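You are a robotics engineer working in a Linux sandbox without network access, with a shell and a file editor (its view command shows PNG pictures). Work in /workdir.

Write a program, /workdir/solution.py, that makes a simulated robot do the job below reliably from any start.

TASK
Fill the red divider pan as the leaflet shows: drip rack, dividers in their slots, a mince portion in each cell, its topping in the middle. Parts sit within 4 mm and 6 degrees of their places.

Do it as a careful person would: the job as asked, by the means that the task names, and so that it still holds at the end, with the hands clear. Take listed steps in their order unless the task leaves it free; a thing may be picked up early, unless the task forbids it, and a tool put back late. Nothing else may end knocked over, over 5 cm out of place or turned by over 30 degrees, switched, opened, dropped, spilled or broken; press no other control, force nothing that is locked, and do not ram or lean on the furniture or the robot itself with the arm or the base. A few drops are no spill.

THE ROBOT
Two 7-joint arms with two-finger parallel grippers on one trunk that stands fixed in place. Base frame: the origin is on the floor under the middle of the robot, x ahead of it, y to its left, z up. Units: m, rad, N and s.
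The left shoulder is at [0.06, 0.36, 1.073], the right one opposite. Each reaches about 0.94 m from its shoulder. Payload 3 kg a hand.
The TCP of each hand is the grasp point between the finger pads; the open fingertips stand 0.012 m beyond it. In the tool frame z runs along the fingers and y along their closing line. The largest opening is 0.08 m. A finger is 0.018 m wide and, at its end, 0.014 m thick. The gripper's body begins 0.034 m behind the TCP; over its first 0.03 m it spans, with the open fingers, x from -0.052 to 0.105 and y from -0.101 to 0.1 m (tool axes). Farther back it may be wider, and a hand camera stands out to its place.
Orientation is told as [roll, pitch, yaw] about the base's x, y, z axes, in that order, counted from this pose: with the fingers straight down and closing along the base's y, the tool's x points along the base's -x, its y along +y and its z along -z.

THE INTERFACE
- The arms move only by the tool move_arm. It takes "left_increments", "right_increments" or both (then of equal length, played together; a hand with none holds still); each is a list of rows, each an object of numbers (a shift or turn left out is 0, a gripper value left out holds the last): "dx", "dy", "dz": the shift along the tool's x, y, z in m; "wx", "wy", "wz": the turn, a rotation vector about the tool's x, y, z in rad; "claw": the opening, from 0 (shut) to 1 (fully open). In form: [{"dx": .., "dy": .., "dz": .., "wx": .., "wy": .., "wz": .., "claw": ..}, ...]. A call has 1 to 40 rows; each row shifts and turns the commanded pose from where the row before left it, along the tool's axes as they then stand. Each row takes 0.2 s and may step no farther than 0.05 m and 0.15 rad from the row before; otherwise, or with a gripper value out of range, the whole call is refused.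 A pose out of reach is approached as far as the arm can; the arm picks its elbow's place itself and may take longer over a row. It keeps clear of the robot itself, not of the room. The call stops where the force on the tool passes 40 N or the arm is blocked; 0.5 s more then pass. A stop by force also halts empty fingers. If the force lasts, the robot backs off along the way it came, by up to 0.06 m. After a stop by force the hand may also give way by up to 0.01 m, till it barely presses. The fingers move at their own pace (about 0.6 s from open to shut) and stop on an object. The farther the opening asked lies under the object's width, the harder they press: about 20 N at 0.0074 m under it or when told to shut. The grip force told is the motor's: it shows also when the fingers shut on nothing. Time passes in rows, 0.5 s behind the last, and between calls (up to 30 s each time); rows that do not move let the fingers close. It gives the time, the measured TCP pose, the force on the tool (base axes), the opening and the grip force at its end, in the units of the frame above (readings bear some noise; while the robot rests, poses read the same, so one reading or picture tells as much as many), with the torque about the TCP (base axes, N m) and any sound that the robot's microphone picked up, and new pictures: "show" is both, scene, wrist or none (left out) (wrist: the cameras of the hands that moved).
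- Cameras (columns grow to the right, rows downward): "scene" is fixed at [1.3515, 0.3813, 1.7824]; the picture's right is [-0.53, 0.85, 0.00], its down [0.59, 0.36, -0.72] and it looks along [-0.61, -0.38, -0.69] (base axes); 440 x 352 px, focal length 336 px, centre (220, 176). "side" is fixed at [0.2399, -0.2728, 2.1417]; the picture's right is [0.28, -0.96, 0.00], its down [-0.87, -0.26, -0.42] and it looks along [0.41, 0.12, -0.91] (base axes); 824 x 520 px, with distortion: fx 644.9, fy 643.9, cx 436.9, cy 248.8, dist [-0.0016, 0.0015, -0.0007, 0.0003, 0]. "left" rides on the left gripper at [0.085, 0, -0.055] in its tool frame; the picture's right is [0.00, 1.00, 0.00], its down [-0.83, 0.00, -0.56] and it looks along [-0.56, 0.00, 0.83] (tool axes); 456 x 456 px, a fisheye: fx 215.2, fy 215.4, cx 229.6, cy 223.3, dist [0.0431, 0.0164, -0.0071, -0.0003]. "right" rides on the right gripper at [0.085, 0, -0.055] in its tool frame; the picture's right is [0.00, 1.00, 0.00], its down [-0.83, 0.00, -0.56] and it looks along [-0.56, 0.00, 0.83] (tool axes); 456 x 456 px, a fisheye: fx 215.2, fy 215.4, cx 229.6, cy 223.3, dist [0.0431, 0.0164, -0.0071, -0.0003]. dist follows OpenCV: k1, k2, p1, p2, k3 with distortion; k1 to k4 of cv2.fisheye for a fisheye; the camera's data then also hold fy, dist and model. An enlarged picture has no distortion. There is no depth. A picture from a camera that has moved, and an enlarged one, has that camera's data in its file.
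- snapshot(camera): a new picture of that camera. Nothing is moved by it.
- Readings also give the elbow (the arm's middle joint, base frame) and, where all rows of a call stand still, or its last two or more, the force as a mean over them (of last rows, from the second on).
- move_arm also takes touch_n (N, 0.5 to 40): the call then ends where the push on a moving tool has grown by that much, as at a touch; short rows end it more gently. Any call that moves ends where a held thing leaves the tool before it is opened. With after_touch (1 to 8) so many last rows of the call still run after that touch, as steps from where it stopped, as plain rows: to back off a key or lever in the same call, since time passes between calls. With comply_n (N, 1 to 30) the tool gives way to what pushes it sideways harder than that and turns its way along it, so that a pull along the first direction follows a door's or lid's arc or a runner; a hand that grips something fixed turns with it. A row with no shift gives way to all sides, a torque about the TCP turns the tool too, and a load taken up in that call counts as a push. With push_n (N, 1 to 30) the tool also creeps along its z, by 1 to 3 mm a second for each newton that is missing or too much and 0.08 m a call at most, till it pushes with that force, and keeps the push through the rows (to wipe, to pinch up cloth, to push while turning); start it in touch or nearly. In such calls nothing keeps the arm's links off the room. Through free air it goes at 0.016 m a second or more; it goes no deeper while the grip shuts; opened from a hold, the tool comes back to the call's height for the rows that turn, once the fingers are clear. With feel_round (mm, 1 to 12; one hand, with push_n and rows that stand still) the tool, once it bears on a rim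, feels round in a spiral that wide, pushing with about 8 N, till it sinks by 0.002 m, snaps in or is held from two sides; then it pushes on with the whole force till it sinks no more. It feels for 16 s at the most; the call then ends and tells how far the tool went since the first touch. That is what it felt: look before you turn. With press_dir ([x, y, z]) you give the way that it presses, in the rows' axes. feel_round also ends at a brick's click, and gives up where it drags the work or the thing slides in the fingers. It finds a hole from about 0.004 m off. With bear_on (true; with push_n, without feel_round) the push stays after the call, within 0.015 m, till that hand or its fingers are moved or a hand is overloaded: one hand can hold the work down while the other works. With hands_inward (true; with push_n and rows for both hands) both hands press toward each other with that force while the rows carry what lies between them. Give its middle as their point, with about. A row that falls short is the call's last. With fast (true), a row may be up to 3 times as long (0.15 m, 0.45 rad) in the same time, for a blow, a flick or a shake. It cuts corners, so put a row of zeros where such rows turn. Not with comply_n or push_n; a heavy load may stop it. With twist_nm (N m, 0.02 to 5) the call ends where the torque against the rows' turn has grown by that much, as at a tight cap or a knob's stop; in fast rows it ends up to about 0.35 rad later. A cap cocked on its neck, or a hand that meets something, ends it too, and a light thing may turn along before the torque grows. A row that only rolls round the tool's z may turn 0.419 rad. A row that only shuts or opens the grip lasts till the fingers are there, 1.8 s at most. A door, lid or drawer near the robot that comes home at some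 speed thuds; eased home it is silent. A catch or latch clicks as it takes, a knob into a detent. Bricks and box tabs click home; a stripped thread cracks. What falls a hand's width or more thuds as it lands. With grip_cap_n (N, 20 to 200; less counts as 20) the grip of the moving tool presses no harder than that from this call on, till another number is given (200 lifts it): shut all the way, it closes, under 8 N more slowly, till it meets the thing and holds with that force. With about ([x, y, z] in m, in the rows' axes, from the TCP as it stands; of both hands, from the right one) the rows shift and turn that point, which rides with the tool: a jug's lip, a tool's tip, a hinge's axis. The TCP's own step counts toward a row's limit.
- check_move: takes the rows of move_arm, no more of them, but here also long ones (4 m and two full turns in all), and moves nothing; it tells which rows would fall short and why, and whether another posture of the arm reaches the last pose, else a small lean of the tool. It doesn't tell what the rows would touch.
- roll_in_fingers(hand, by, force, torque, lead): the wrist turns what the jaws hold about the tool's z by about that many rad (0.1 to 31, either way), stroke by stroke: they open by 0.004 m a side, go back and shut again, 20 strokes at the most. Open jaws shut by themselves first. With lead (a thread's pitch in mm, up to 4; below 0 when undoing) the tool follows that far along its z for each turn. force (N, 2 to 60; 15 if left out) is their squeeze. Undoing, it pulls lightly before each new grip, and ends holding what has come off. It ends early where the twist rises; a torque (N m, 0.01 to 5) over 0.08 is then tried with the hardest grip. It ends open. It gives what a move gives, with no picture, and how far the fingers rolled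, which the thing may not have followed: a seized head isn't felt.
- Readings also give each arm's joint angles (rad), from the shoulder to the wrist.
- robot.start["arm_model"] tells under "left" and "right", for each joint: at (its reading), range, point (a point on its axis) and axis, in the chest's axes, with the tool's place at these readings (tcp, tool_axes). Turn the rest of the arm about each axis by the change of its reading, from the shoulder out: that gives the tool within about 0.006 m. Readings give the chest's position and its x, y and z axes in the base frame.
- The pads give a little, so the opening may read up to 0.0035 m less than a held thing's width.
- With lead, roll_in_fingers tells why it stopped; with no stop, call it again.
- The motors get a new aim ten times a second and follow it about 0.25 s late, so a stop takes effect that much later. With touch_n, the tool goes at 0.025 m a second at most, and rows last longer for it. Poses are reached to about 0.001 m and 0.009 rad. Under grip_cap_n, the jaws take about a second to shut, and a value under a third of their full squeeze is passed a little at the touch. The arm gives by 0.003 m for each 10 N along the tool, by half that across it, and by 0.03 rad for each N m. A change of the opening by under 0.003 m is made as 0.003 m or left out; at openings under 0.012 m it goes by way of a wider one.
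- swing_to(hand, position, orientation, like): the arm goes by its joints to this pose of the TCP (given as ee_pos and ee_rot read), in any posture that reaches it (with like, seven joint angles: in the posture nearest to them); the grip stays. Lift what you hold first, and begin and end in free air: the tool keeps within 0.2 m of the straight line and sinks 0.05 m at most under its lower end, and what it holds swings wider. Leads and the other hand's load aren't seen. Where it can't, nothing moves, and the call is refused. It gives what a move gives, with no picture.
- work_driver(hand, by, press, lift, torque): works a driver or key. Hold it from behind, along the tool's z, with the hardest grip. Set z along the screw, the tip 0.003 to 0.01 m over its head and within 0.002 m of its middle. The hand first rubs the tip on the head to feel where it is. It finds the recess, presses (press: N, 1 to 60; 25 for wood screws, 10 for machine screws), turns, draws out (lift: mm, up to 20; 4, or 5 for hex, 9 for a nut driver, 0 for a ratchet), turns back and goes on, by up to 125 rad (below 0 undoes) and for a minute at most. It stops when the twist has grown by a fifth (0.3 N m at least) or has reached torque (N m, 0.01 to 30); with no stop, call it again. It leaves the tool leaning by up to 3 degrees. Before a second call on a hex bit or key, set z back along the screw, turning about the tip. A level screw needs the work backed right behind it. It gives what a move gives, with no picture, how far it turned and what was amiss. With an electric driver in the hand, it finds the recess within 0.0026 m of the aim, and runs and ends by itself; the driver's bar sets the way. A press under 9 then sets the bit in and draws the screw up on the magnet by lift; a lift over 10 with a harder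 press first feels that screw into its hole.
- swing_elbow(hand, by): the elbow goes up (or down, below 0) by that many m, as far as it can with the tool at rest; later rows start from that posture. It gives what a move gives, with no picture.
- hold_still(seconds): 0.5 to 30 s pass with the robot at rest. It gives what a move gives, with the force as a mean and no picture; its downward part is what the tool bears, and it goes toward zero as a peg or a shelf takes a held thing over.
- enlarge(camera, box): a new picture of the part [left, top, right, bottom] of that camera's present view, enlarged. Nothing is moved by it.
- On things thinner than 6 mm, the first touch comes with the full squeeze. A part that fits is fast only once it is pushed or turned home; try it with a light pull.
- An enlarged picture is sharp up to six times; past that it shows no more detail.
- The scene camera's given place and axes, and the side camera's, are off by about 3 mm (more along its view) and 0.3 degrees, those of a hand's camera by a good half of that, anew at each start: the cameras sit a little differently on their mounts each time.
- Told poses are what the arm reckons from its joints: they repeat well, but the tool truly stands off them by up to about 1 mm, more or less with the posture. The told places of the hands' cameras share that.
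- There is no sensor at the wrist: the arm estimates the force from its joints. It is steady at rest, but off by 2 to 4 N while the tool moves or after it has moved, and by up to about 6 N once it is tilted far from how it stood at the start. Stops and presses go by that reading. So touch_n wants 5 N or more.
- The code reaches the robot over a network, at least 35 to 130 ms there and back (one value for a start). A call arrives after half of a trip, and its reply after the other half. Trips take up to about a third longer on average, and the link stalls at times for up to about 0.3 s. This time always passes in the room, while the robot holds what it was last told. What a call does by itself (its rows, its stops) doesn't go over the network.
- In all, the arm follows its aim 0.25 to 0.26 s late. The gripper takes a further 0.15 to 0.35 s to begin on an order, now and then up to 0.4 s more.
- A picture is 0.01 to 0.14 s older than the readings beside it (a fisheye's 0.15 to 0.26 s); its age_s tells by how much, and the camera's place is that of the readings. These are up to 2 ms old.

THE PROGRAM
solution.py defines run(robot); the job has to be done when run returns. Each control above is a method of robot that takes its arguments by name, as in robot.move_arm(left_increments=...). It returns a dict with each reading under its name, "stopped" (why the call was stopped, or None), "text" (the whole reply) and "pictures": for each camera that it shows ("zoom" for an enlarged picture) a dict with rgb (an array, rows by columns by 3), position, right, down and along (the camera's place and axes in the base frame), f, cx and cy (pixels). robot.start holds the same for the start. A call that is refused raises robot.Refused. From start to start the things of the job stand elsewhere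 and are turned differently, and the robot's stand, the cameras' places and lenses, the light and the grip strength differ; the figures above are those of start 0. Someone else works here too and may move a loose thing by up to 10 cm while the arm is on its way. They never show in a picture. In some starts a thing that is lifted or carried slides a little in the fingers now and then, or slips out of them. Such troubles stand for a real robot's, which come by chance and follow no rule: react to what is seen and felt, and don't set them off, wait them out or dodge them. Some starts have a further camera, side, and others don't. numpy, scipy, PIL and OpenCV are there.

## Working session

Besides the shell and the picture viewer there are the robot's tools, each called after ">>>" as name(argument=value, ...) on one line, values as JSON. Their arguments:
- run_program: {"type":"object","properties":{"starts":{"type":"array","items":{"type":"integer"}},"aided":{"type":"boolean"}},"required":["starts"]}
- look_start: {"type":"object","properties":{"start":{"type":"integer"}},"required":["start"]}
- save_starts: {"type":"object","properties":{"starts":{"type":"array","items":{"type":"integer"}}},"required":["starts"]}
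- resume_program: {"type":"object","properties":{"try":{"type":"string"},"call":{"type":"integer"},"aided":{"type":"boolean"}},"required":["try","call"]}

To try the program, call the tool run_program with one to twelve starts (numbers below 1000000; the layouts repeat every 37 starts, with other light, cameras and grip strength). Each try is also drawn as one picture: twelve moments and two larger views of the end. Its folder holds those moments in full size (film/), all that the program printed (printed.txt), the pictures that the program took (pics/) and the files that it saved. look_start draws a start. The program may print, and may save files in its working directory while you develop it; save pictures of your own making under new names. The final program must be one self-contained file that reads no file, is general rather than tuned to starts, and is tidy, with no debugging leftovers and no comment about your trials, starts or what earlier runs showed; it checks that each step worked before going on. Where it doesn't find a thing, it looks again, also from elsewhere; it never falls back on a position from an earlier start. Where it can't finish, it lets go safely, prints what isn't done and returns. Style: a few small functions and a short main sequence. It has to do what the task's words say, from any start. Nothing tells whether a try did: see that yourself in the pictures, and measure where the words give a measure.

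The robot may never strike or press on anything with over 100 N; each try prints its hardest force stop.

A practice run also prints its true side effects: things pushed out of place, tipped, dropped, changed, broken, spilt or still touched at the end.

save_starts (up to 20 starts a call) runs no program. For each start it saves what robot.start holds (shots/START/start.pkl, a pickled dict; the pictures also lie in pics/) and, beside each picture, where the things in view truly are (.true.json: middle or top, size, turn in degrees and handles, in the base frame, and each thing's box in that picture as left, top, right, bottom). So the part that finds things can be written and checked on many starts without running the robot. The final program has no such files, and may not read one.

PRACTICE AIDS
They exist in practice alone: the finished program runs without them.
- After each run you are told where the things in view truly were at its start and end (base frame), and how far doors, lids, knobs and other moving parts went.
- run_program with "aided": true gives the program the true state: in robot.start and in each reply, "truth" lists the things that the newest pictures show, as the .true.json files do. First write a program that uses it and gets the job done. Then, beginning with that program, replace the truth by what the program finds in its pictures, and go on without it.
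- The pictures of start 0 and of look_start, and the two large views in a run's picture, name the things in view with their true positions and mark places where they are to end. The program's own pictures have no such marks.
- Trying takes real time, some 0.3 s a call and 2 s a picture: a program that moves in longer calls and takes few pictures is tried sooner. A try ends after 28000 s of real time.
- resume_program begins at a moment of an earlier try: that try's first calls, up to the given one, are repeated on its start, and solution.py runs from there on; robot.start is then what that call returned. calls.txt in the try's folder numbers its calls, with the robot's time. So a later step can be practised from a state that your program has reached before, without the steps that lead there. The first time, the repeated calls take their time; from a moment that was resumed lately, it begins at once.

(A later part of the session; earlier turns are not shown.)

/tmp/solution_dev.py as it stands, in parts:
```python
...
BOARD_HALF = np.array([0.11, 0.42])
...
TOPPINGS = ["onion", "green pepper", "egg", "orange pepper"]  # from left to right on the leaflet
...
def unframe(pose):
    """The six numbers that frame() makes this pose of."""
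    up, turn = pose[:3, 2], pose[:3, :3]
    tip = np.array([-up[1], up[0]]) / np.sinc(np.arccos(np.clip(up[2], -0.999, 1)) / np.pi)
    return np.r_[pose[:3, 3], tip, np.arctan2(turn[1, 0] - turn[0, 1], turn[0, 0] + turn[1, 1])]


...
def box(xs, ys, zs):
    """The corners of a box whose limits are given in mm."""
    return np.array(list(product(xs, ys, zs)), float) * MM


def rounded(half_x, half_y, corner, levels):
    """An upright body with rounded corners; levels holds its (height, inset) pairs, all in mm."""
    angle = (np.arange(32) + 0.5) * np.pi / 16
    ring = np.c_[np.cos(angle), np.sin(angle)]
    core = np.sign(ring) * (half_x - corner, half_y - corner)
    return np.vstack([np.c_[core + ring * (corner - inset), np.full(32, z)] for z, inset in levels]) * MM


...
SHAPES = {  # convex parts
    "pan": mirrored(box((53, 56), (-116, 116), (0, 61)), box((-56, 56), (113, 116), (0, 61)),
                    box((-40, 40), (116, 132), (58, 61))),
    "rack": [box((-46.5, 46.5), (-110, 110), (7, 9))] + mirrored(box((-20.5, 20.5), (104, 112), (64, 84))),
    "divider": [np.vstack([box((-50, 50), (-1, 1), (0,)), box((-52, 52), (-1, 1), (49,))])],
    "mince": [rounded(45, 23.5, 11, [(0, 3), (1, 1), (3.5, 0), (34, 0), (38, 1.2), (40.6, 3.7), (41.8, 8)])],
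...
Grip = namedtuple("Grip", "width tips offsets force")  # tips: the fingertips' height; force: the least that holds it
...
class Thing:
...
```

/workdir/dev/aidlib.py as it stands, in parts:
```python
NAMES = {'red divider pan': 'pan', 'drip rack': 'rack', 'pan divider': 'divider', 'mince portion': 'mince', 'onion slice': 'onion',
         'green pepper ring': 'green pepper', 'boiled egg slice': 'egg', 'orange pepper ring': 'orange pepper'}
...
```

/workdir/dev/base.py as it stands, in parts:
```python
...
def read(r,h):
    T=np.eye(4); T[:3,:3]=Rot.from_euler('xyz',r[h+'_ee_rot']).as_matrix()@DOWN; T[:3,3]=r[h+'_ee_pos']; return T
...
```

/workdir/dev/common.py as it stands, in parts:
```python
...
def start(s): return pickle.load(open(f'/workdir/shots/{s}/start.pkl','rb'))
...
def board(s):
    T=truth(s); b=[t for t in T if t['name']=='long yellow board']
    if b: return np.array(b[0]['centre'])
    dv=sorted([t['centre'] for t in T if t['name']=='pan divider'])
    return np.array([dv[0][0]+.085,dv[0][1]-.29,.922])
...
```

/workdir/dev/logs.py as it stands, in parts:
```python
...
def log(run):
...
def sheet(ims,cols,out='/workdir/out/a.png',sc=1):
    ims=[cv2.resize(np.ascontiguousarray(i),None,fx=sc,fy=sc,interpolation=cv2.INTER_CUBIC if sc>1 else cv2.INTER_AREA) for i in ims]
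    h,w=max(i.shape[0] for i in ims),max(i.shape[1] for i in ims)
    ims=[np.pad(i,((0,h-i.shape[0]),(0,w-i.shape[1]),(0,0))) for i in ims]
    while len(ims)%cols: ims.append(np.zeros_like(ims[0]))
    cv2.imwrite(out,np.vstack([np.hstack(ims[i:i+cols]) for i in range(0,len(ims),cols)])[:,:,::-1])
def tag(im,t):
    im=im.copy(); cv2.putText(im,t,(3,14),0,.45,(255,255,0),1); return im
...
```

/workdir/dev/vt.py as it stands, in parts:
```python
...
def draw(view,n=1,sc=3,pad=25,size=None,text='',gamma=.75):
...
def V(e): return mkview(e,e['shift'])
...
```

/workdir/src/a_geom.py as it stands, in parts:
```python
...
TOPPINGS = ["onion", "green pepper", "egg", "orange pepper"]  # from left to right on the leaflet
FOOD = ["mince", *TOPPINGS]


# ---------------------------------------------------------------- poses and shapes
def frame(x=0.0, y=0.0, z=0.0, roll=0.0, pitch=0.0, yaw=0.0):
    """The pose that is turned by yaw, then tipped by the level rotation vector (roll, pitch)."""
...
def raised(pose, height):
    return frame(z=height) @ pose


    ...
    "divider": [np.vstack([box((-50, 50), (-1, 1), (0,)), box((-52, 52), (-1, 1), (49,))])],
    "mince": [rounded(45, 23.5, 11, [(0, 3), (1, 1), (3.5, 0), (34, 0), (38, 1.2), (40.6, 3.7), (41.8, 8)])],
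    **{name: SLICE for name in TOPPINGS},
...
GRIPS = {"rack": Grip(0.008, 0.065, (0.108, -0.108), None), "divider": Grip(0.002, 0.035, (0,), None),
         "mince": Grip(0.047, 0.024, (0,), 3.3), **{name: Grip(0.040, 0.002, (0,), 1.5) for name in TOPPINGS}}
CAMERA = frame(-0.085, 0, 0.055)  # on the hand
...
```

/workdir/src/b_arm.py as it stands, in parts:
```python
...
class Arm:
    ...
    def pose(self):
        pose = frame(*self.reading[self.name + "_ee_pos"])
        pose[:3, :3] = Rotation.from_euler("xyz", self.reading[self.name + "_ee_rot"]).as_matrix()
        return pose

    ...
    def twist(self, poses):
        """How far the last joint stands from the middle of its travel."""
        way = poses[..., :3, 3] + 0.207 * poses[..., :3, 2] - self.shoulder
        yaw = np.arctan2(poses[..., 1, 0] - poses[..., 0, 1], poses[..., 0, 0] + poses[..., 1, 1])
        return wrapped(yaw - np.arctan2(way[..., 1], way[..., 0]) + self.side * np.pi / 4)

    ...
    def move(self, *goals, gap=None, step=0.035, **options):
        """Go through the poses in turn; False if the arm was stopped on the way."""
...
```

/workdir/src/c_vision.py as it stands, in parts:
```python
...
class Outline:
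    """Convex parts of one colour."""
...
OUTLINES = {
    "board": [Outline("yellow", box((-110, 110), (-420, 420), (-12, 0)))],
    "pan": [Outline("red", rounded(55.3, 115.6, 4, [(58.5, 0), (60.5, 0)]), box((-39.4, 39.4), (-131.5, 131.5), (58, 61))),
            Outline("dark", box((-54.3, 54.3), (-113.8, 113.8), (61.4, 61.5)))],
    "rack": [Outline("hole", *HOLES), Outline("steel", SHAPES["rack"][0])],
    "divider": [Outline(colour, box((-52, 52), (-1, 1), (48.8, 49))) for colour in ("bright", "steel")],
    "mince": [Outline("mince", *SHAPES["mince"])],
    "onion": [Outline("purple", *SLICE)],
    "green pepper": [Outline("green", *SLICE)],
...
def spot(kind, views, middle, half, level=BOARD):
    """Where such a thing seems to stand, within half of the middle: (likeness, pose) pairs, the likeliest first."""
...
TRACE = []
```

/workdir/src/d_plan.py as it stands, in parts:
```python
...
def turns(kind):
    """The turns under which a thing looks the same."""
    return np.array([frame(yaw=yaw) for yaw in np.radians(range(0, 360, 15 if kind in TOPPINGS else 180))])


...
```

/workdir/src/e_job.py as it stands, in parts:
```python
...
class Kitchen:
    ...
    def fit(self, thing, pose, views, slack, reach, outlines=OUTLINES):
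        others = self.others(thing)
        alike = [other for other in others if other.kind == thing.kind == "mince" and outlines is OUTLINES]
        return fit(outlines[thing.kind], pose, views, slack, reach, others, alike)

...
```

View /workdir/out/a.png

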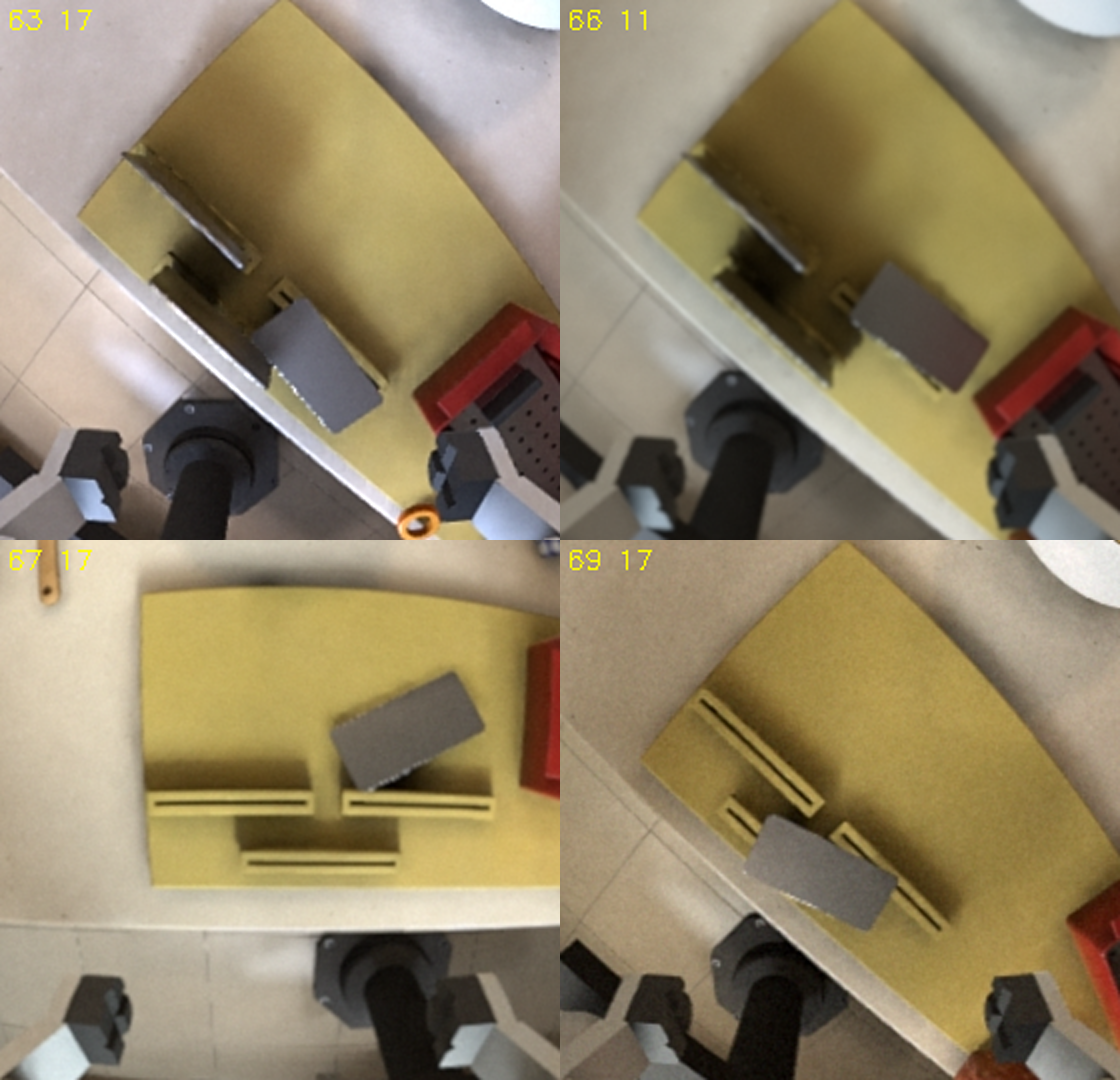

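```bash
cd /workdir; tail -32 runs/023_start57/calls.txt | cut -c1-260; cat > /tmp/a.py <<'E'
exec(open('dev/vt.py').read())
L=log('023_start57')
for k in range(62,70):
    e=L[k]; x=unframe(e['pose']); print(k,e['label'],e['arm'],round(e['t']),x[:3]*1000,np.degrees(x[3:]))
sheet([tag(L[k]['pic']['rgb'],str(k)) for k in (65,66,67,68)],2)
E
python /tmp/a.py
```

```text
320 756.6 s hold_still
321 757.9 s move_arm
322 759.3 s move_arm
323 760.7 s hold_still
324 761.9 s move_arm
325 763.1 s move_arm
326 764.5 s hold_still
327 765.8 s move_arm
328 766.8 s move_arm
329 767.7 s move_arm
330 768.5 s move_arm
331 769.9 s move_arm
332 771.5 s move_arm
333 772.4 s move_arm
334 774.1 s move_arm
335 775.0 s move_arm
336 776.6 s move_arm
337 777.5 s move_arm
338 781.3 s move_arm
339 782.9 s move_arm
340 785.8 s move_arm
341 790.0 s move_arm
342 791.7 s move_arm
343 796.5 s move_arm
344 798.9 s move_arm
345 800.5 s move_arm
346 802.0 s move_arm
347 803.8 s move_arm
348 805.5 s move_arm
349 807.8 s move_arm
350 809.5 s move_arm
351 816.7 s move_arm
62 approach right 744 [ 737.8   -7.3 1044.6] [15.11 -0.91 88.45]
63 survey right 772 [ 739.2  -11.  1050.6] [14.58 -1.15 87.93]
64 survey right 774 [ 739.2  -11.8 1055.5] [14.58 -1.15 87.93]
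65 survey right 777 [ 739.2  -12.8 1060.6] [14.58 -1.15 87.93]
66 survey left 783 [ 732.4  304.4 1143.1] [ 12.03  12.44 -44.77]
67 inspect left 792 [ 698.3   96.4 1090.4] [   1.78   -9.49 -142.43]
68 inspect left 800 [ 670.6  167.1 1034.3] [ -0.11 -17.3  179.62]
69 inspect left 806 [ 670.4  111.4 1034.8] [ -0.11 -17.3  179.62]
```

```bash
cd /workdir; cp solution.py /tmp/sol_dev_023.py; cat > solution.py <<'E'
import numpy as np
from scipy.spatial.transform import Rotation
def run(robot):
    print(robot.start['text'])
    R = Rotation.from_euler('xyz', robot.start['right_ee_rot']).as_matrix()
    up = R.T @ [0,0,0.03] * (-1,1,-1)
    rows=[dict(dx=up[0],dy=up[1],dz=up[2])]*4
    print(robot.check_move(right_increments=rows)['text'])
    r=robot.move_arm(right_increments=rows); print(r['stopped'], r['text']); print(r.keys())
    r=robot.move_arm(right_increments=rows); print(r['stopped'], r['text'])
    print(robot.start['arm_model'] if 'arm_model' in robot.start else None)
E
ls runs/023_start57; head -3 runs/023_start57/calls.txt
```

```text
calls.txt
film
film.png
log.pks
notes.txt
pics
printed.txt
solution.py
stops.txt
1 4.3 s move_arm
2 8.2 s move_arm
3 9.8 s move_arm
```

>>> resume_program(try="023_start57", call=329, aided=true)

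```text
start 57: the program ran to its end; ended at 769 s after 3 calls; force stops 0; side effects: none; picture: runs/024_start57/film.png
truly, at the start (base frame, m): red divider pan middle [0.74, 0.085, 0.953], turned -90.0 degrees; drip rack middle [0.765, 0.36, 0.964], turned -90.0 degrees; pan divider middle [0.673, 0.415, 0.946], turned -90.0 degrees; pan divider middle [0.673, 0.28, 0.946], turned -90.0 degrees; pan divider middle [0.63, 0.35, 0.946], turned -90.0 degrees; mince portion middle [0.672, -0.113, 0.943], turned 170.0 degrees; onion slice middle [0.626, 0.041, 0.927], turned 29.0 degrees; mince portion middle [0.668, -0.294, 0.943], turned 6.0 degrees; green pepper ring middle [0.594, 0.163, 0.923], turned -164.0 degrees; mince portion middle [0.765, -0.254, 0.943], turned -89.0 degrees; boiled egg slice middle [0.597, -0.208, 0.924], turned 177.0 degrees; mince portion middle [0.781, -0.146, 0.943], turned 93.0 degrees; orange pepper ring middle [0.592, -0.317, 0.923], turned -115.0 degrees; long yellow board middle [0.715, 0.06, 0.922], turned -90.0 degrees; trivet middle [0.675, -0.53, 0.919], turned -85.0 degrees; bamboo lid middle [0.968, 0.402, 1.014], turned -85.0 degrees
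truly, at the end (base frame, m): red divider pan middle [0.735, 0.085, 0.953], turned -90.0 degrees; drip rack middle [0.734, 0.084, 0.968], turned 90.0 degrees; pan divider middle [0.735, 0.03, 0.959], turned 0.0 degrees; pan divider middle [0.736, 0.139, 0.959], turned -1.0 degrees; pan divider middle [0.736, 0.084, 0.959], turned 0.0 degrees; mince portion middle [0.735, 0.165, 0.956], turned -90.0 degrees; onion slice middle [0.735, 0.167, 0.982], turned -72.0 degrees; mince portion middle [0.734, 0.003, 0.956], turned -90.0 degrees; green pepper ring middle [0.735, 0.112, 0.982], turned 104.0 degrees; mince portion middle [0.735, 0.057, 0.956], turned -90.0 degrees; boiled egg slice middle [0.735, 0.058, 0.982], turned -123.0 degrees; mince portion middle [0.735, 0.111, 0.956], turned 90.0 degrees; orange pepper ring middle [0.737, -0.001, 0.982], turned 161.0 degrees; long yellow board middle [0.715, 0.06, 0.922], turned -90.0 degrees; loaf tin middle [1.024, 0.07, 0.948], turned -118.0 degrees; meatloaf mix middle [1.024, 0.071, 0.934]
truly, parts that move: top drawer slides from 0 (shut) to 475 (open) mm: 0 at the start, 0 to 0 on the way, 0 at the end
s: [0.3655, 0.4751, 1.2133]
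left_ee_rot: [0.04, 0.003, -0.021]
left_wrist_force: [-0.7, -1.1, -0.9]
left_torque: [0.16, -0.03, 0.13]
left_finger_gap: 0.0799
left_grasp_force: 0.1
left_joint angles: [-2.4, 1.038, 2.512, 2.328, -0.579, 1.744, 0.264]
left_elbow: [-0.083, 0.5569, 1.2909]
right_ee_pos: [0.7392, -0.0108, 1.0496]
right_ee_rot: [-0.011, -0.255, 1.536]
right_wrist_force: [0.4, 0.0, -0.1]
right_torque: [-0.07, 0.07, -0.18]
right_finger_gap: 0.0558
right_grasp_force: 0.1
right_joint angles: [2.857, -1.292, -1.552, 1.136, -1.176, 1.496, -0.658]
right_elbow: [0.374, -0.366, 1.161]
right hand out of reach, approached as far as the arm can: row 1 (row 1: joint 1 at its end (1 is at the shoulder); short by 0.025 m and 0.0 rad)
right joints allow a turn about the tool's z of: [2.618, -2.967]
chest position: [-0.0001, -0.0001, 1.073]
chest axes: [[1.0, 0.0, 0.0], [0.0, 1.0, 0.0], [0.0, 0.0, 1.0]]
head pan, tilt: [0.066, 0.651]
{'left': {'at': [0.20385, 0.17296, 0.08831, 1.52577, -0.01571, 1.44339, 0.29322], 'range': [[-2.86234, 2.86234], [-1.72788, 1.72788], [-2.86234, 2.86234], [0.10472, 3.03687], [-2.86234, 2.86234], [-0.57596, 3.12414], [-3.64774, 2.07694]], 'point': [[0.06, 0.36, 0.0], [0.06, 0.36, 0.0], [0.1133, 0.349, 0.3113], [0.1911, 0.3255, 0.2971], [0.5661, 0.2137, 0.3303], [0.5661, 0.2137, 0.3303], [0.6504, 0.1883, 0.2233]], 'axis': [[0.0, 0.0, -1.0], [0.2025, 0.9793, 0.0], [-0.1685, 0.0348, -0.9851], [0.2868, 0.9579, -0.0152], [-0.9497, 0.2864, 0.1268], [0.2888, 0.9574, 0.0004], [-0.0004, -0.0003, 1.0]], 'slides': [False, False, False, False, False, False, False], 'tcp': [0.6504, 0.1883, 0.1233], 'tool_axes': [[-1.0, -0.0003, -0.0004], [-0.0003, 1.0, 0.0003], [0.0004, 0.0003, -1.0]]}, 'right': {'at': [0.0918, 0.03054, 0.04294, 1.6057, 0.00105, 1.50517, 0.13579], 'range': [[-2.86234, 2.86234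], [-1.72788, 1.72788], [-2.86234, 2.86234], [0.10472, 3.03687], [-2.86234, 2.86234], [-0.57596, 3.12414], [-3.64774, 2.07694]], 'point': [[0.06, -0.36, 0.0], [0.06, -0.36, 0.0], [0.0696, -0.3591, 0.3159], [0.1513, -0.348, 0.3133], [0.5364, -0.2959, 0.3706], [0.5364, -0.2959, 0.3706], [0.6236, -0.2839, 0.2636]], 'axis': [[0.0, 0.0, 1.0], [-0.0917, 0.9958, 0.0], [0.0304, 0.0028, 0.9995], [-0.1343, 0.9909, 0.0013], [0.9888, 0.1341, -0.0653], [-0.1342, 0.991, 0.0023], [0.0, 0.0024, -1.0]], 'slides': [False, False, False, False, False, False, False], 'tcp': [0.6236, -0.2836, 0.1636], 'tool_axes': [[-1.0, 0.0011, 0.0], [0.0011, 1.0, 0.0024], [0.0, 0.0024, -1.0]]}}
```

```bash
cd /workdir; cut -c1-420 runs/024_start57/printed.txt | grep -v "^left_\|^chest\|^head" | head -60
```

```text
time_s: 767.7
right_ee_pos: [0.7391, -0.0085, 1.0394]
right_ee_rot: [-0.011, -0.255, 1.545]
right_wrist_force: [0.6, -0.7, -0.2]
right_torque: [-0.01, -0.01, -0.14]
right_finger_gap: 0.0558
right_grasp_force: 0.1
right_joint angles: [2.857, -1.306, -1.559, 1.145, -1.183, 1.484, -0.665]
right_elbow: [0.3758, -0.366, 1.157]
right hand out of reach, approached as far as the arm can: row 1 (row 1: joint 1 at its end (1 is at the shoulder); short by 0.006 m and 0.0 rad)
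right joints allow a turn about the tool's z of: [2.618, -2.967]
right hand would fall short: row 1, 2, 3, 4 (row 1: joint 1 at its end (1 is at the shoulder); short by 0.025 m and 0.0 rad; another posture of the arm reaches the last pose)
None time_s: 768.6
right_ee_pos: [0.739, -0.0098, 1.0448]
right_ee_rot: [-0.011, -0.255, 1.545]
right_wrist_force: [0.2, 0.2, 0.0]
right_torque: [-0.15, -0.05, -0.24]
right_finger_gap: 0.0558
right_grasp_force: 0.0
right_joint angles: [2.859, -1.299, -1.555, 1.14, -1.18, 1.491, -0.667]
right_elbow: [0.375, -0.366, 1.1589]
right hand out of reach, approached as far as the arm can: row 1 (row 1: joint 1 at its end (1 is at the shoulder); short by 0.025 m and 0.0 rad)
right joints allow a turn about the tool's z of: [2.618, -2.967]
dict_keys(['stopped', 'text', 'time_s', 'left_ee_pos', 'left_ee_rot', 'left_wrist_force', 'left_torque', 'left_finger_gap', 'left_grasp_force', 'left_joint angles', 'left_elbow', 'right_ee_pos', 'right_ee_rot', 'right_wrist_force', 'right_torque', 'right_finger_gap', 'right_grasp_force', 'right_joint angles', 'right_elbow', 'right hand out of reach, approached as far as the arm can', "right joints allow a turn about 
None time_s: 769.4
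right_ee_pos: [0.7392, -0.0108, 1.0496]
right_ee_rot: [-0.011, -0.255, 1.536]
right_wrist_force: [0.4, 0.0, -0.1]
right_torque: [-0.07, 0.07, -0.18]
right_finger_gap: 0.0558
right_grasp_force: 0.1
right_joint angles: [2.857, -1.292, -1.552, 1.136, -1.176, 1.496, -0.658]
right_elbow: [0.374, -0.366, 1.161]
right hand out of reach, approached as far as the arm can: row 1 (row 1: joint 1 at its end (1 is at the shoulder); short by 0.025 m and 0.0 rad)
right joints allow a turn about the tool's z of: [2.618, -2.967]
{'left': {'at': [0.20385, 0.17296, 0.08831, 1.52577, -0.01571, 1.44339, 0.29322], 'range': [[-2.86234, 2.86234], [-1.72788, 1.72788], [-2.86234, 2.86234], [0.10472, 3.03687], [-2.86234, 2.86234], [-0.57596, 3.12414], [-3.64774, 2.07694]], 'point': [[0.06, 0.36, 0.0], [0.06, 0.36, 0.0], [0.1133, 0.349, 0.3113], [0.1911, 0.3255, 0.2971], [0.5661, 0.2137, 0.3303], [0.5661, 0.2137, 0.3303], [0.6504, 0.1883, 0.2233]], 'ax
```

```bash
cd /workdir; cat src/a_geom.py src/c_vision.py src/b_arm.py > solution.py; cat >> solution.py <<'E'

def run(robot):
    arms=[Arm(robot,'left',1),Arm(robot,'right',-1)]; a=arms[1]
    def show(t,a): print(t, a.reading['time_s'], (a.pose[:3,3]*1000).round(), np.degrees(unframe(a.pose)[3:]).round(), a.reading[a.name+'_joint angles'], a.reading[a.name+'_elbow'], [v for k,v in a.reading.items() if 'reach' in k], a.reading['stopped'] if 'stopped' in a.reading else '')
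    def swing(a,P,like):
        try: a.reading=robot.swing_to(hand=a.name,position=P[:3,3].tolist(),orientation=Rotation.from_matrix(P[:3,:3]).as_euler('xyz').tolist(),like=like); show('swung',a)
        except robot.Refused as e: print('refused',e)
    show('start',a)
    swing(a,raised(a.pose,0.08),[-0.3,0.6,0.3,1.2,0,1.5,0])
    swing(a,a.home,[-0.3,0.6,0.3,1.2,0,1.5,0])
    rng=np.random.default_rng(0)
    for a in arms:
        for k in range(6):
            a.move(a.home); show('home',a)
            for n in range(2):
                P=frame(rng.uniform(.62,.78),a.side*rng.uniform(0,.4),rng.uniform(1.1,1.2),yaw=rng.uniform(-3,3))@frame(pitch=.3)
                if abs(a.twist(P))>2.4: continue
                a.move(P); show('  out',a)
        a.move(a.home)
E
```

```text
(no output)
```

>>> resume_program(try="023_start57", call=329, aided=true)

```text
start 57: the program ran to its end; ended at 917 s after 38 calls; force stops 0; side effects: none; picture: runs/025_start57/film.png
truly, at the start (base frame, m): red divider pan middle [0.74, 0.085, 0.953], turned -90.0 degrees; drip rack middle [0.765, 0.36, 0.964], turned -90.0 degrees; pan divider middle [0.673, 0.415, 0.946], turned -90.0 degrees; pan divider middle [0.673, 0.28, 0.946], turned -90.0 degrees; pan divider middle [0.63, 0.35, 0.946], turned -90.0 degrees; mince portion middle [0.672, -0.113, 0.943], turned 170.0 degrees; onion slice middle [0.626, 0.041, 0.927], turned 29.0 degrees; mince portion middle [0.668, -0.294, 0.943], turned 6.0 degrees; green pepper ring middle [0.594, 0.163, 0.923], turned -164.0 degrees; mince portion middle [0.765, -0.254, 0.943], turned -89.0 degrees; boiled egg slice middle [0.597, -0.208, 0.924], turned 177.0 degrees; mince portion middle [0.781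, -0.146, 0.943], turned 93.0 degrees; orange pepper ring middle [0.592, -0.317, 0.923], turned -115.0 degrees; long yellow board middle [0.715, 0.06, 0.922], turned -90.0 degrees; trivet middle [0.675, -0.53, 0.919], turned -85.0 degrees; bamboo lid middle [0.968, 0.402, 1.014], turned -85.0 degrees
truly, at the end (base frame, m): red divider pan middle [0.735, 0.085, 0.953], turned -90.0 degrees; drip rack middle [0.734, 0.084, 0.968], turned 90.0 degrees; pan divider middle [0.735, 0.03, 0.959], turned 0.0 degrees; pan divider middle [0.736, 0.139, 0.959], turned -1.0 degrees; pan divider middle [0.736, 0.084, 0.959], turned 0.0 degrees; mince portion middle [0.735, 0.165, 0.956], turned -90.0 degrees; onion slice middle [0.735, 0.167, 0.982], turned -72.0 degrees; mince portion middle [0.734, 0.003, 0.956], turned -90.0 degrees; green pepper ring middle [0.735, 0.112, 0.982], turned 104.0 degrees; mince portion middle [0.735, 0.057, 0.956], turned -90.0 degrees; boiled egg slice middle [0.735, 0.058, 0.982], turned -123.0 degrees; mince portion middle [0.735, 0.111, 0.956], turned 90.0 degrees; orange pepper ring middle [0.737, -0.001, 0.982], turned 161.0 degrees; trivet middle [0.675, -0.53, 0.919], turned -85.0 degrees
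truly, parts that move: oven door turns from 0 (shut) to 88 (open) degrees: 0 at the start, 0 to 0 on the way, 0 at the end
 None
home 845.6 [ 359.  480. 1201.] [-0. -0.  0.] [0.389, -0.902, -0.503, 2.391, -0.386, 1.585, 0.058] [-0.113, 0.474, 1.326] [] None
  out 849.4 [ 702.  131. 1158.] [ 14.  10. -56.] [0.567, 0.78, -0.398, 0.689, 0.087, 1.946, -0.714] [0.3101, 0.238, 1.244] [] None
  out 853.3 [ 682.  357. 1123.] [-11.  13.  43.] [0.489, 0.45, -0.71, 1.396, 0.438, 1.66, 0.52] [0.2561, 0.3171, 1.3302] [] None
home 857.2 [ 360. -480. 1201.] [ 0.  0. -0.] [-0.38, -0.745, 0.0, 2.409, 0.0, 1.484, -0.38] [-0.083, -0.3029, 1.361] [] None
  out 860.8 [ 634. -332. 1179.] [ 17.   0. -90.] [-0.435, 0.038, 0.396, 1.763, 0.284, 1.365, 1.463] [0.1539, -0.368, 1.3861] [] None
home 864.2 [ 359. -480. 1199.] [ 0. -0.  0.] [-0.4, -0.754, 0.01, 2.419, 0.012, 1.473, -0.394] [-0.084, -0.298, 1.36] [] None
  out 867.9 [ 686.  -80. 1109.] [-8. 15. 28.] [0.222, 0.82, 0.459, 0.75, -0.316, 1.923, 0.051] [0.3271, -0.2629, 1.2351] [] None
home 871.6 [ 359. -481. 1201.] [ 0. -0.  0.] [-0.433, -0.752, 0.033, 2.414, 0.026, 1.477, -0.412] [-0.08, -0.292, 1.36] [] None
  out 876.9 [ 669. -269. 1117.] [ -9. -15. 152.] [0.129, 0.058, 0.065, 1.946, -0.248, 0.923, -2.335] [0.1591, -0.3419, 1.384] [] None
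  out 879.6 [ 679.  -43. 1164.] [ -9. -14. 146.] [0.377, 0.361, 0.206, 1.396, -0.358, 1.278, -1.906] [0.228, -0.2751, 1.3401] [] None
home 885.6 [ 361. -479. 1201.] [-0.  0.  0.] [-0.232, -0.75, -0.099, 2.409, -0.073, 1.482, -0.3] [-0.0931, -0.3318, 1.3601] [] None
  out 888.2 [ 690. -382. 1151.] [  8.  16. -26.] [-0.12, 0.461, 0.065, 1.187, 0.089, 1.773, 0.394] [0.2732, -0.3799, 1.3187] [] None
  out 890.0 [ 707. -398. 1194.] [  4.  17. -14.] [-0.115, 0.66, 0.077, 0.745, 0.012, 2.03, 0.201] [0.3181, -0.383, 1.2721] [] None
home 893.1 [ 360. -480. 1201.] [-0.  0.  0.] [-0.279, -0.749, -0.07, 2.409, -0.051, 1.482, -0.33] [-0.0912, -0.3229, 1.3599] [] None
  out 896.7 [ 742. -200. 1155.] [-17.  -3.  98.] [0.175, 0.541, 0.215, 1.108, -0.4, 1.569, -1.34] [0.285, -0.302, 1.3021] [] None
  out 899.0 [ 686. -294. 1170.] [ -9. -15. 148.] [-0.103, 0.075, 0.267, 1.791, -0.251, 1.059, -2.328] [0.165, -0.3489, 1.382] [] None
home 904.4 [ 360. -479. 1201.] [ 0.  0. -0.] [-0.592, -0.761, 0.148, 2.41, 0.105, 1.489, -0.492] [-0.065, -0.2611, 1.358] [] None
  out 910.0 [ 639. -292. 1192.] [ -5. -16. 161.] [0.033, -0.094, 0.113, 1.944, -0.141, 1.031, -2.604] [0.1119, -0.3489, 1.3949] [] None
  out 911.8 [ 623. -345. 1199.] [ -7. -16. 157.] [-0.005, -0.162, 0.065, 2.007, -0.145, 1.026, -2.627] [0.0901, -0.3552, 1.3981] [] None
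```

```bash
cd /workdir; cut -c1-260 runs/025_start57/printed.txt
```

```text
start 767.7 [ 739.   -8. 1039.] [15. -1. 88.] [2.857, -1.306, -1.559, 1.145, -1.183, 1.484, -0.665] [0.3758, -0.366, 1.157] ['row 1 (row 1: joint 1 at its end (1 is at the shoulder); short by 0.006 m and 0.0 rad)'] None
swung 775.7 [ 740.   -9. 1119.] [15. -1. 89.] [-0.133, 0.925, 1.112, 0.995, -0.621, 1.419, -0.836] [0.342, -0.3231, 1.234] [] None
swung 779.2 [ 360. -480. 1200.] [ 0.  0. -0.] [-0.384, -0.747, 0.002, 2.412, 0.002, 1.48, -0.382] [-0.083, -0.302, 1.3611] [] None
home 780.0 [ 360.  481. 1200.] [0. 0. 0.] [-2.419, 1.077, 2.485, 2.363, -0.576, 1.724, 0.276] [-0.0921, 0.561, 1.28] [] None
  out 785.9 [ 722.  109. 1104.] [   4.  -17. -166.] [-0.552, 0.867, 1.417, 1.513, -1.131, 1.365, -1.988] [0.315, 0.421, 1.2679] [] None
  out 793.9 [ 748.  365. 1160.] [-17.   3.  79.] [-0.663, 0.674, 0.925, 1.131, -0.218, 1.578, 1.527] [0.2861, 0.4531, 1.2891] [] None
home 797.9 [ 360.  480. 1200.] [-0. -0.  0.] [-1.035, -0.853, 0.438, 2.396, 0.328, 1.552, -0.74] [-0.0069, 0.1788, 1.337] [] None
  out 803.8 [ 707.  373. 1181.] [   3.  -17. -171.] [-0.531, 0.106, 0.546, 1.758, -0.126, 1.0, -2.934] [0.171, 0.3761, 1.38] [] None
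  out 806.6 [ 714.   36. 1174.] [  16.   -6. -111.] [0.365, 0.827, 0.49, 0.614, -0.651, 1.82, -1.358] [0.3099, 0.223, 1.2329] [] None
home 810.9 [ 360.  481. 1200.] [-0. -0. -0.] [-0.503, -0.752, 0.084, 2.412, 0.058, 1.48, -0.45] [-0.073, 0.2789, 1.3602] [] None
  out 815.2 [ 729.  223. 1129.] [  8.  16. -27.] [0.054, 0.833, 0.429, 0.665, -0.367, 1.988, -0.162] [0.3419, 0.3101, 1.23] [] None
  out 818.2 [ 624.   50. 1167.] [-13.  11.  51.] [0.03, 0.351, 0.48, 1.401, 0.138, 1.485, 1.36] [0.2361, 0.3169, 1.3452] [] None
home 821.9 [ 362.  482. 1199.] [ 0. -0. -1.] [-0.257, -0.747, -0.091, 2.414, -0.063, 1.471, -0.328] [-0.0909, 0.3279, 1.361] [] None
  out 828.7 [ 720.  154. 1200.] [ -4. -17. 165.] [0.4, 0.237, -0.106, 1.518, 0.01, 1.087, -3.1] [0.2051, 0.3082, 1.3609] [] None
  out 834.2 [ 724.  261. 1169.] [ 11.  14. -38.] [0.377, 0.747, -0.408, 0.714, 0.106, 1.97, -0.604] [0.3231, 0.2909, 1.2529] [] None
home 838.4 [ 361.  479. 1199.] [0. 0. 0.] [0.353, -0.878, -0.482, 2.395, -0.367, 1.569, 0.035] [-0.1111, 0.4639, 1.3311] [] None
  out 841.3 [ 642.  288. 1153.] [ 15.   7. -65.] [0.693, 0.222, -0.55, 1.593, -0.131, 1.525, -0.981] [0.194, 0.305, 1.366] [] None
  out 842.6 [ 697.  356. 1195.] [ 13.  11. -49.] [0.524, 0.503, -0.66, 1.133, 0.058, 1.768, -0.944] [0.2668, 0.2991, 1.3181] [] None
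home 845.6 [ 359.  480. 1201.] [-0. -0.  0.] [0.389, -0.902, -0.503, 2.391, -0.386, 1.585, 0.058] [-0.113, 0.474, 1.326] [] None
  out 849.4 [ 702.  131. 1158.] [ 14.  10. -56.] [0.567, 0.78, -0.398, 0.689, 0.087, 1.946, -0.714] [0.3101, 0.238, 1.244] [] None
  out 853.3 [ 682.  357. 1123.] [-11.  13.  43.] [0.489, 0.45, -0.71, 1.396, 0.438, 1.66, 0.52] [0.2561, 0.3171, 1.3302] [] None
home 857.2 [ 360. -480. 1201.] [ 0.  0. -0.] [-0.38, -0.745, 0.0, 2.409, 0.0, 1.484, -0.38] [-0.083, -0.3029, 1.361] [] None
  out 860.8 [ 634. -332. 1179.] [ 17.   0. -90.] [-0.435, 0.038, 0.396, 1.763, 0.284, 1.365, 1.463] [0.1539, -0.368, 1.3861] [] None
home 864.2 [ 359. -480. 1199.] [ 0. -0.  0.] [-0.4, -0.754, 0.01, 2.419, 0.012, 1.473, -0.394] [-0.084, -0.298, 1.36] [] None
  out 867.9 [ 686.  -80. 1109.] [-8. 15. 28.] [0.222, 0.82, 0.459, 0.75, -0.316, 1.923, 0.051] [0.3271, -0.2629, 1.2351] [] None
home 871.6 [ 359. -481. 1201.] [ 0. -0.  0.] [-0.433, -0.752, 0.033, 2.414, 0.026, 1.477, -0.412] [-0.08, -0.292, 1.36] [] None
  out 876.9 [ 669. -269. 1117.] [ -9. -15. 152.] [0.129, 0.058, 0.065, 1.946, -0.248, 0.923, -2.335] [0.1591, -0.3419, 1.384] [] None
  out 879.6 [ 679.  -43. 1164.] [ -9. -14. 146.] [0.377, 0.361, 0.206, 1.396, -0.358, 1.278, -1.906] [0.228, -0.2751, 1.3401] [] None
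home 885.6 [ 361. -479. 1201.] [-0.  0.  0.] [-0.232, -0.75, -0.099, 2.409, -0.073, 1.482, -0.3] [-0.0931, -0.3318, 1.3601] [] None
  out 888.2 [ 690. -382. 1151.] [  8.  16. -26.] [-0.12, 0.461, 0.065, 1.187, 0.089, 1.773, 0.394] [0.2732, -0.3799, 1.3187] [] None
  out 890.0 [ 707. -398. 1194.] [  4.  17. -14.] [-0.115, 0.66, 0.077, 0.745, 0.012, 2.03, 0.201] [0.3181, -0.383, 1.2721] [] None
home 893.1 [ 360. -480. 1201.] [-0.  0.  0.] [-0.279, -0.749, -0.07, 2.409, -0.051, 1.482, -0.33] [-0.0912, -0.3229, 1.3599] [] None
  out 896.7 [ 742. -200. 1155.] [-17.  -3.  98.] [0.175, 0.541, 0.215, 1.108, -0.4, 1.569, -1.34] [0.285, -0.302, 1.3021] [] None
  out 899.0 [ 686. -294. 1170.] [ -9. -15. 148.] [-0.103, 0.075, 0.267, 1.791, -0.251, 1.059, -2.328] [0.165, -0.3489, 1.382] [] None
home 904.4 [ 360. -479. 1201.] [ 0.  0. -0.] [-0.592, -0.761, 0.148, 2.41, 0.105, 1.489, -0.492] [-0.065, -0.2611, 1.358] [] None
  out 910.0 [ 639. -292. 1192.] [ -5. -16. 161.] [0.033, -0.094, 0.113, 1.944, -0.141, 1.031, -2.604] [0.1119, -0.3489, 1.3949] [] None
  out 911.8 [ 623. -345. 1199.] [ -7. -16. 157.] [-0.005, -0.162, 0.065, 2.007, -0.145, 1.026, -2.627] [0.0901, -0.3552, 1.3981] [] None
```

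```bash
cd /workdir; cp -r src /tmp/src_023; cat dev/aidlib.py; python - <<'E'
import re
def sub(f,a,b):
    s=open(f).read(); assert s.count(a)==1,(f,a,s.count(a)); open(f,'w').write(s.replace(a,b))
A,B,C,D,J=('src/%s.py'%n for n in ('a_geom','b_arm','c_vision','d_plan','e_job'))
sub(A,'FOOD = ["mince", *TOPPINGS]\n','FOOD = ["mince", *TOPPINGS]\nFALLEN = "fallen divider"  # lies flat, with its top edge toward its +y\n')
sub(A,'''    "mince": [rounded(45''','''    FALLEN: [np.vstack([box((-50, 50), (-24.5,), (0, 2)), box((-52, 52), (24.5,), (0, 2))])],
    "mince": [rounded(45''')
sub(A,'''         "mince": Grip(0.047, 0.024, (0,), 3.3), **{name: Grip(0.040, 0.002, (0,), 1.5) for name in TOPPINGS}}''',
'''         FALLEN: Grip(0.049, 0.0005, (0,), None), "mince": Grip(0.047, 0.024, (0,), 3.3),
         **{name: Grip(0.040, 0.002, (0,), 1.5) for name in TOPPINGS}}''')
sub(C,'''    "mince": [Outline("mince", *SHAPES["mince"])],
    "onion"''','''    FALLEN: [Outline("steel", *SHAPES[FALLEN])],
    "mince": [Outline("mince", *SHAPES["mince"])],
    "onion"''')
E
cat > /tmp/a.py <<'E'
exec(open('dev/vt.py').read())
ims=[]
for s in (63,66,67,69):
    L=log('023_start%d'%s)
    i=[k for k,e in enumerate(L) if e['label']=='survey' and k>8 and e['kind']=='divider']
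    for g in range(0,min(len(i),16),4):
        es=[L[k] for k in i[g:g+4]]; views=[V(e) for e in es]; board=es[0]['board']
        t=[t for e in es for t in e['truth'] if NAMES.get(t['name'])=='divider' and t['tilt']>45][0]
        others=[Thing(*x) for x in L[i[g+3]+1]['things']]
        c=spot(FALLEN,views,board[:2,3],BOARD_HALF+.13)[:5]
        print(s,g,t['centre'],t['tilt'],t['yaw'])
        for n,(lk,P) in enumerate(c[:3]):
            vs=sorted(views,key=lambda v:norm(v.eye-P[:3,3]))[:2]; o=[]
            for tn in turns(FALLEN):
                TRACE.clear(); Q,q=fit(OUTLINES[FALLEN],P@tn,vs,(8,8,12,15,15,8),.008,others); x=unframe(Q)
                o.append(f"q {q:.2f} {((Q[:3,3]+Q[:3,2]*.001-t['centre'])*1000).round(1)} tilt {np.degrees(norm(x[3:5])):.0f} yaw {np.degrees(x[5]):.0f}")
                if n==0 and g==0: ims+= [draw(v,1,size=250) for v in vs]
            print('   %.2f'%lk,*o)
sheet(ims,4)
E
python /tmp/a.py
```

```text
NAMES = {'red divider pan': 'pan', 'drip rack': 'rack', 'pan divider': 'divider', 'mince portion': 'mince', 'onion slice': 'onion',
         'green pepper ring': 'green pepper', 'boiled egg slice': 'egg', 'orange pepper ring': 'orange pepper'}
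HEIGHT = dict(pan=.062, rack=.084, divider=.049, mince=.042)


def true_pose(t, board):
    kind = NAMES[t['name']]
    yaw = np.radians(t['yaw']) + (0 if kind == 'divider' else np.pi / 2)
    e = (inv(board) @ [*t['centre'], 1])[:2]
    out = np.array([np.sign(e[0]), 0]) if abs(e[0]) - .11 > abs(e[1]) - .42 else np.array([0, np.sign(e[1])])
    if kind == 'rack':
        out = np.array([-np.sin(yaw), np.cos(yaw)]); out *= np.sign(out[1])
    tilt = np.radians(t['tilt']) * np.array([-out[1], out[0]])
    return frame(*t['centre'], *tilt, wrapped(yaw, np.pi)) @ frame(z=-HEIGHT.get(kind, .011) / 2)


def true_board(T):
    b = [t for t in T if t['name'] == 'long yellow board']
    if b:
        return frame(*b[0]['centre'][:2], BOARD, yaw=np.radians(b[0]['yaw'] + 90))
    dv = sorted([t['centre'] for t in T if t['name'] == 'pan divider'])
    return frame(dv[0][0] + .085, dv[0][1] - .29, BOARD)
63 0 [0.689, 0.325, 0.935] 90 -97.0
   0.66 q 0.83 [0.9 0.2 0.3] tilt 1 yaw 83 q 0.83 [0.8 0.3 0. ] tilt 4 yaw -97
   0.53 q 0.65 [  92.6 -267.6  -10.8] tilt 2 yaw 0 q 0.74 [  89.2 -268.   -20.7] tilt 6 yaw 180
   0.51 q 0.07 [-130.   305.6  -12.5] tilt 6 yaw 2 q 0.07 [-130.8  305.7  -12.1] tilt 6 yaw -178
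63 4 [0.689, 0.325, 0.935] 90 -97.0
   0.60 q 0.80 [1.5 0.3 0.4] tilt 2 yaw 83 q 0.81 [1.4 0.6 0.2] tilt 5 yaw -97
   0.55 q 0.45 [ 86.7 -97.8  -2.3] tilt 26 yaw -7 q 0.49 [  83.8 -110.3   -4.6] tilt 20 yaw 176
   0.51 q 0.07 [-114.8  322.2  -16.3] tilt 10 yaw 2 q 0.07 [-113.7  322.9  -14.2] tilt 14 yaw -176
63 8 [0.689, 0.325, 0.935] 90 -97.0
   0.71 q 0.83 [ 0.7  0.  -0.2] tilt 3 yaw 83 q 0.82 [ 0.7  0.  -0.2] tilt 2 yaw -97
   0.51 q 0.04 [-116.4  315.1  -14.5] tilt 7 yaw 0 q 0.04 [-116.1  315.3  -14.4] tilt 6 yaw 179
   0.51 q 0.02 [-151.9  288.3  -10.9] tilt 0 yaw -91 q 0.02 [-152.7  288.2  -10.3] tilt 3 yaw 89
63 12 [0.689, 0.325, 0.935] 90 -97.0
   0.68 q 0.83 [ 0.9  0.1 -0.7] tilt 1 yaw 82 q 0.85 [ 0.8  0.1 -1. ] tilt 4 yaw -98
   0.52 q 0.49 [  92.2 -267.5  -10.9] tilt 2 yaw -0 q 0.64 [  84.9 -267.9  -11.7] tilt 2 yaw 179
   0.49 q 0.18 [ 277.8 -469.   -15.6] tilt 5 yaw -94 q 0.17 [ 280.5 -469.1  -18.4] tilt 2 yaw 82
66 0 [0.695, 0.22, 0.931] 105 -82.0
   0.72 q 0.88 [1.2 0.1 1.1] tilt 13 yaw -82 q 0.90 [1.1 0.3 0.9] tilt 10 yaw 98
   0.51 q 0.05 [-167.5  309.8  -10.3] tilt 9 yaw 3 q 0.05 [-168.9  308.5   -7.8] tilt 11 yaw -176
   0.51 q 0.03 [-200.2  284.5   -5.5] tilt 6 yaw -91 q 0.04 [-200.   284.6   -5.3] tilt 6 yaw 89
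66 4 [0.695, 0.22, 0.931] 105 -82.0
   0.75 q 0.90 [1.  0.7 0.8] tilt 15 yaw -82 q 0.90 [0.8 0.6 0.6] tilt 11 yaw 98
   0.54 q 0.60 [ 42.4 -97.6  -4.6] tilt 20 yaw -4 q 0.65 [ 49.6 -99.7 -20.5] tilt 18 yaw -178
   0.51 q 0.05 [-162.5  324.    -7.9] tilt 5 yaw -1 q 0.07 [-160.2  323.8   -3.9] tilt 8 yaw 178
66 8 [0.695, 0.22, 0.931] 105 -82.0
   0.77 q 0.87 [0.3 0.3 1.4] tilt 13 yaw -82 q 0.88 [0.3 0.5 1.4] tilt 11 yaw 98
   0.51 q 0.05 [-164.3  316.3   -0.4] tilt 15 yaw 1 q 0.05 [-165.6  316.2   -0.1] tilt 14 yaw -179
   0.51 q 0.15 [ 201.  -739.4  -17.7] tilt 13 yaw -6 q 0.18 [ 200.4 -741.9  -14.9] tilt 21 yaw 172
66 12 [0.695, 0.22, 0.931] 105 -82.0
   0.75 q 0.90 [0.7 0.4 0.4] tilt 14 yaw -81 q 0.92 [0.6 0.5 0.2] tilt 10 yaw 98
   0.51 q 0.07 [-170.3  310.2   -7.4] tilt 7 yaw 2 q 0.07 [-169.4  310.1   -7. ] tilt 5 yaw -179
   0.51 q 0.04 [-200.   286.5   -6.2] tilt 4 yaw -89 q 0.05 [-200.2  286.7   -6.4] tilt 4 yaw 90
67 0 [0.731, 0.25, 0.929] 102 -61.0
   0.81 q 0.93 [ 0.5 -0.3  0.2] tilt 12 yaw -61 q 0.93 [ 0.5 -0.3  0.1] tilt 10 yaw 119
   0.60 q 0.44 [172.2 297.2  -4. ] tilt 8 yaw 3 q 0.45 [173.  297.1  -3.6] tilt 8 yaw -177
   0.51 q 0.05 [-200.6  290.3   -7.6] tilt 4 yaw 1 q 0.05 [-200.2  290.9   -7.5] tilt 2 yaw 178
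67 4 [0.731, 0.25, 0.929] 102 -61.0
   0.82 q 0.92 [ 0.4 -0.   0.1] tilt 11 yaw -61 q 0.92 [0.5 0.  0.2] tilt 10 yaw 119
   0.59 q 0.37 [179.  300.9  -2.9] tilt 5 yaw 5 q 0.39 [179.2 299.9  -0.8] tilt 7 yaw -176
   0.54 q 0.35 [145.4 299.7  -6.9] tilt 10 yaw 3 q 0.36 [147.  300.   -8.3] tilt 8 yaw -177
67 8 [0.731, 0.25, 0.929] 102 -61.0
   0.81 q 0.93 [ 0.7 -1.2 -0. ] tilt 12 yaw -61 q 0.91 [ 0.7 -1.4  0.2] tilt 11 yaw 119
   0.55 q 0.35 [134.1 293.6  -6.4] tilt 6 yaw 2 q 0.36 [133.7 293.7  -6.6] tilt 6 yaw -178
   0.51 q 0.04 [-200.4  293.1   -5.6] tilt 1 yaw 2 q 0.04 [-200.   293.6   -5.1] tilt 1 yaw 180
67 12 [0.731, 0.25, 0.929] 102 -61.0
   0.81 q 0.94 [ 0.8 -0.3  1. ] tilt 12 yaw -61 q 0.93 [ 0.8 -0.1  0.8] tilt 10 yaw 119
   0.57 q 0.45 [153.1 296.6  -2.8] tilt 5 yaw 4 q 0.46 [153.5 296.9  -3.4] tilt 3 yaw -175
   0.52 q 0.15 [ 209.3 -611.   -10.2] tilt 12 yaw -91 q 0.17 [ 207.9 -611.4   -9.9] tilt 14 yaw 90
69 0 [0.586, 0.347, 0.935] 90 -72.0
   0.61 q 0.81 [-0.2  1.4 -0.1] tilt 1 yaw -72 q 0.82 [-0.2  1.3 -0. ] tilt 2 yaw 107
   0.54 q 0.23 [ 294.4 -542.4  -20.4] tilt 6 yaw -93 q 0.24 [ 295.6 -542.5  -23.1] tilt 5 yaw 84
   0.51 q 0.08 [-111.9  257.3  -15.2] tilt 7 yaw -0 q 0.08 [-111.5  257.5  -16.4] tilt 6 yaw -179
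69 4 [0.586, 0.347, 0.935] 90 -72.0
   0.59 q 0.77 [-0.1  1.5  0.3] tilt 0 yaw -72 q 0.77 [-0.   1.7  0.6] tilt 1 yaw 108
   0.55 q 0.24 [ 289.8 -542.8  -17.4] tilt 12 yaw -90 q 0.25 [ 289.9 -543.5  -16.3] tilt 16 yaw 90
   0.51 q 0.08 [-108.8  271.9  -11.4] tilt 4 yaw -0 q 0.08 [-108.6  271.1  -11.4] tilt 6 yaw -179
69 8 [0.586, 0.347, 0.935] 90 -72.0
   0.62 q 0.79 [1.  1.2 0.2] tilt 2 yaw -72 q 0.81 [0.8 1.6 0.3] tilt 2 yaw 108
   0.59 q 0.22 [ 292.  -542.6  -16.1] tilt 1 yaw -93 q 0.20 [ 294.7 -543.   -20.4] tilt 5 yaw 83
   0.51 q 0.06 [-110.8  266.3  -12.2] tilt 5 yaw 0 q 0.06 [-110.1  267.8  -10. ] tilt 4 yaw -178
69 12 [0.586, 0.347, 0.935] 90 -72.0
   0.61 q 0.80 [-0.4  1.1  0.4] tilt 2 yaw -72 q 0.82 [-0.4  1.2  0.5] tilt 3 yaw 108
   0.55 q 0.23 [ 293.8 -543.4  -19.9] tilt 9 yaw -91 q 0.24 [ 294.7 -543.4  -21.8] tilt 10 yaw 84
   0.51 q 0.15 [ 297.7 -763.9  -16.6] tilt 6 yaw -88 q 0.14 [ 296.3 -762.8  -15. ] tilt 5 yaw 92
```

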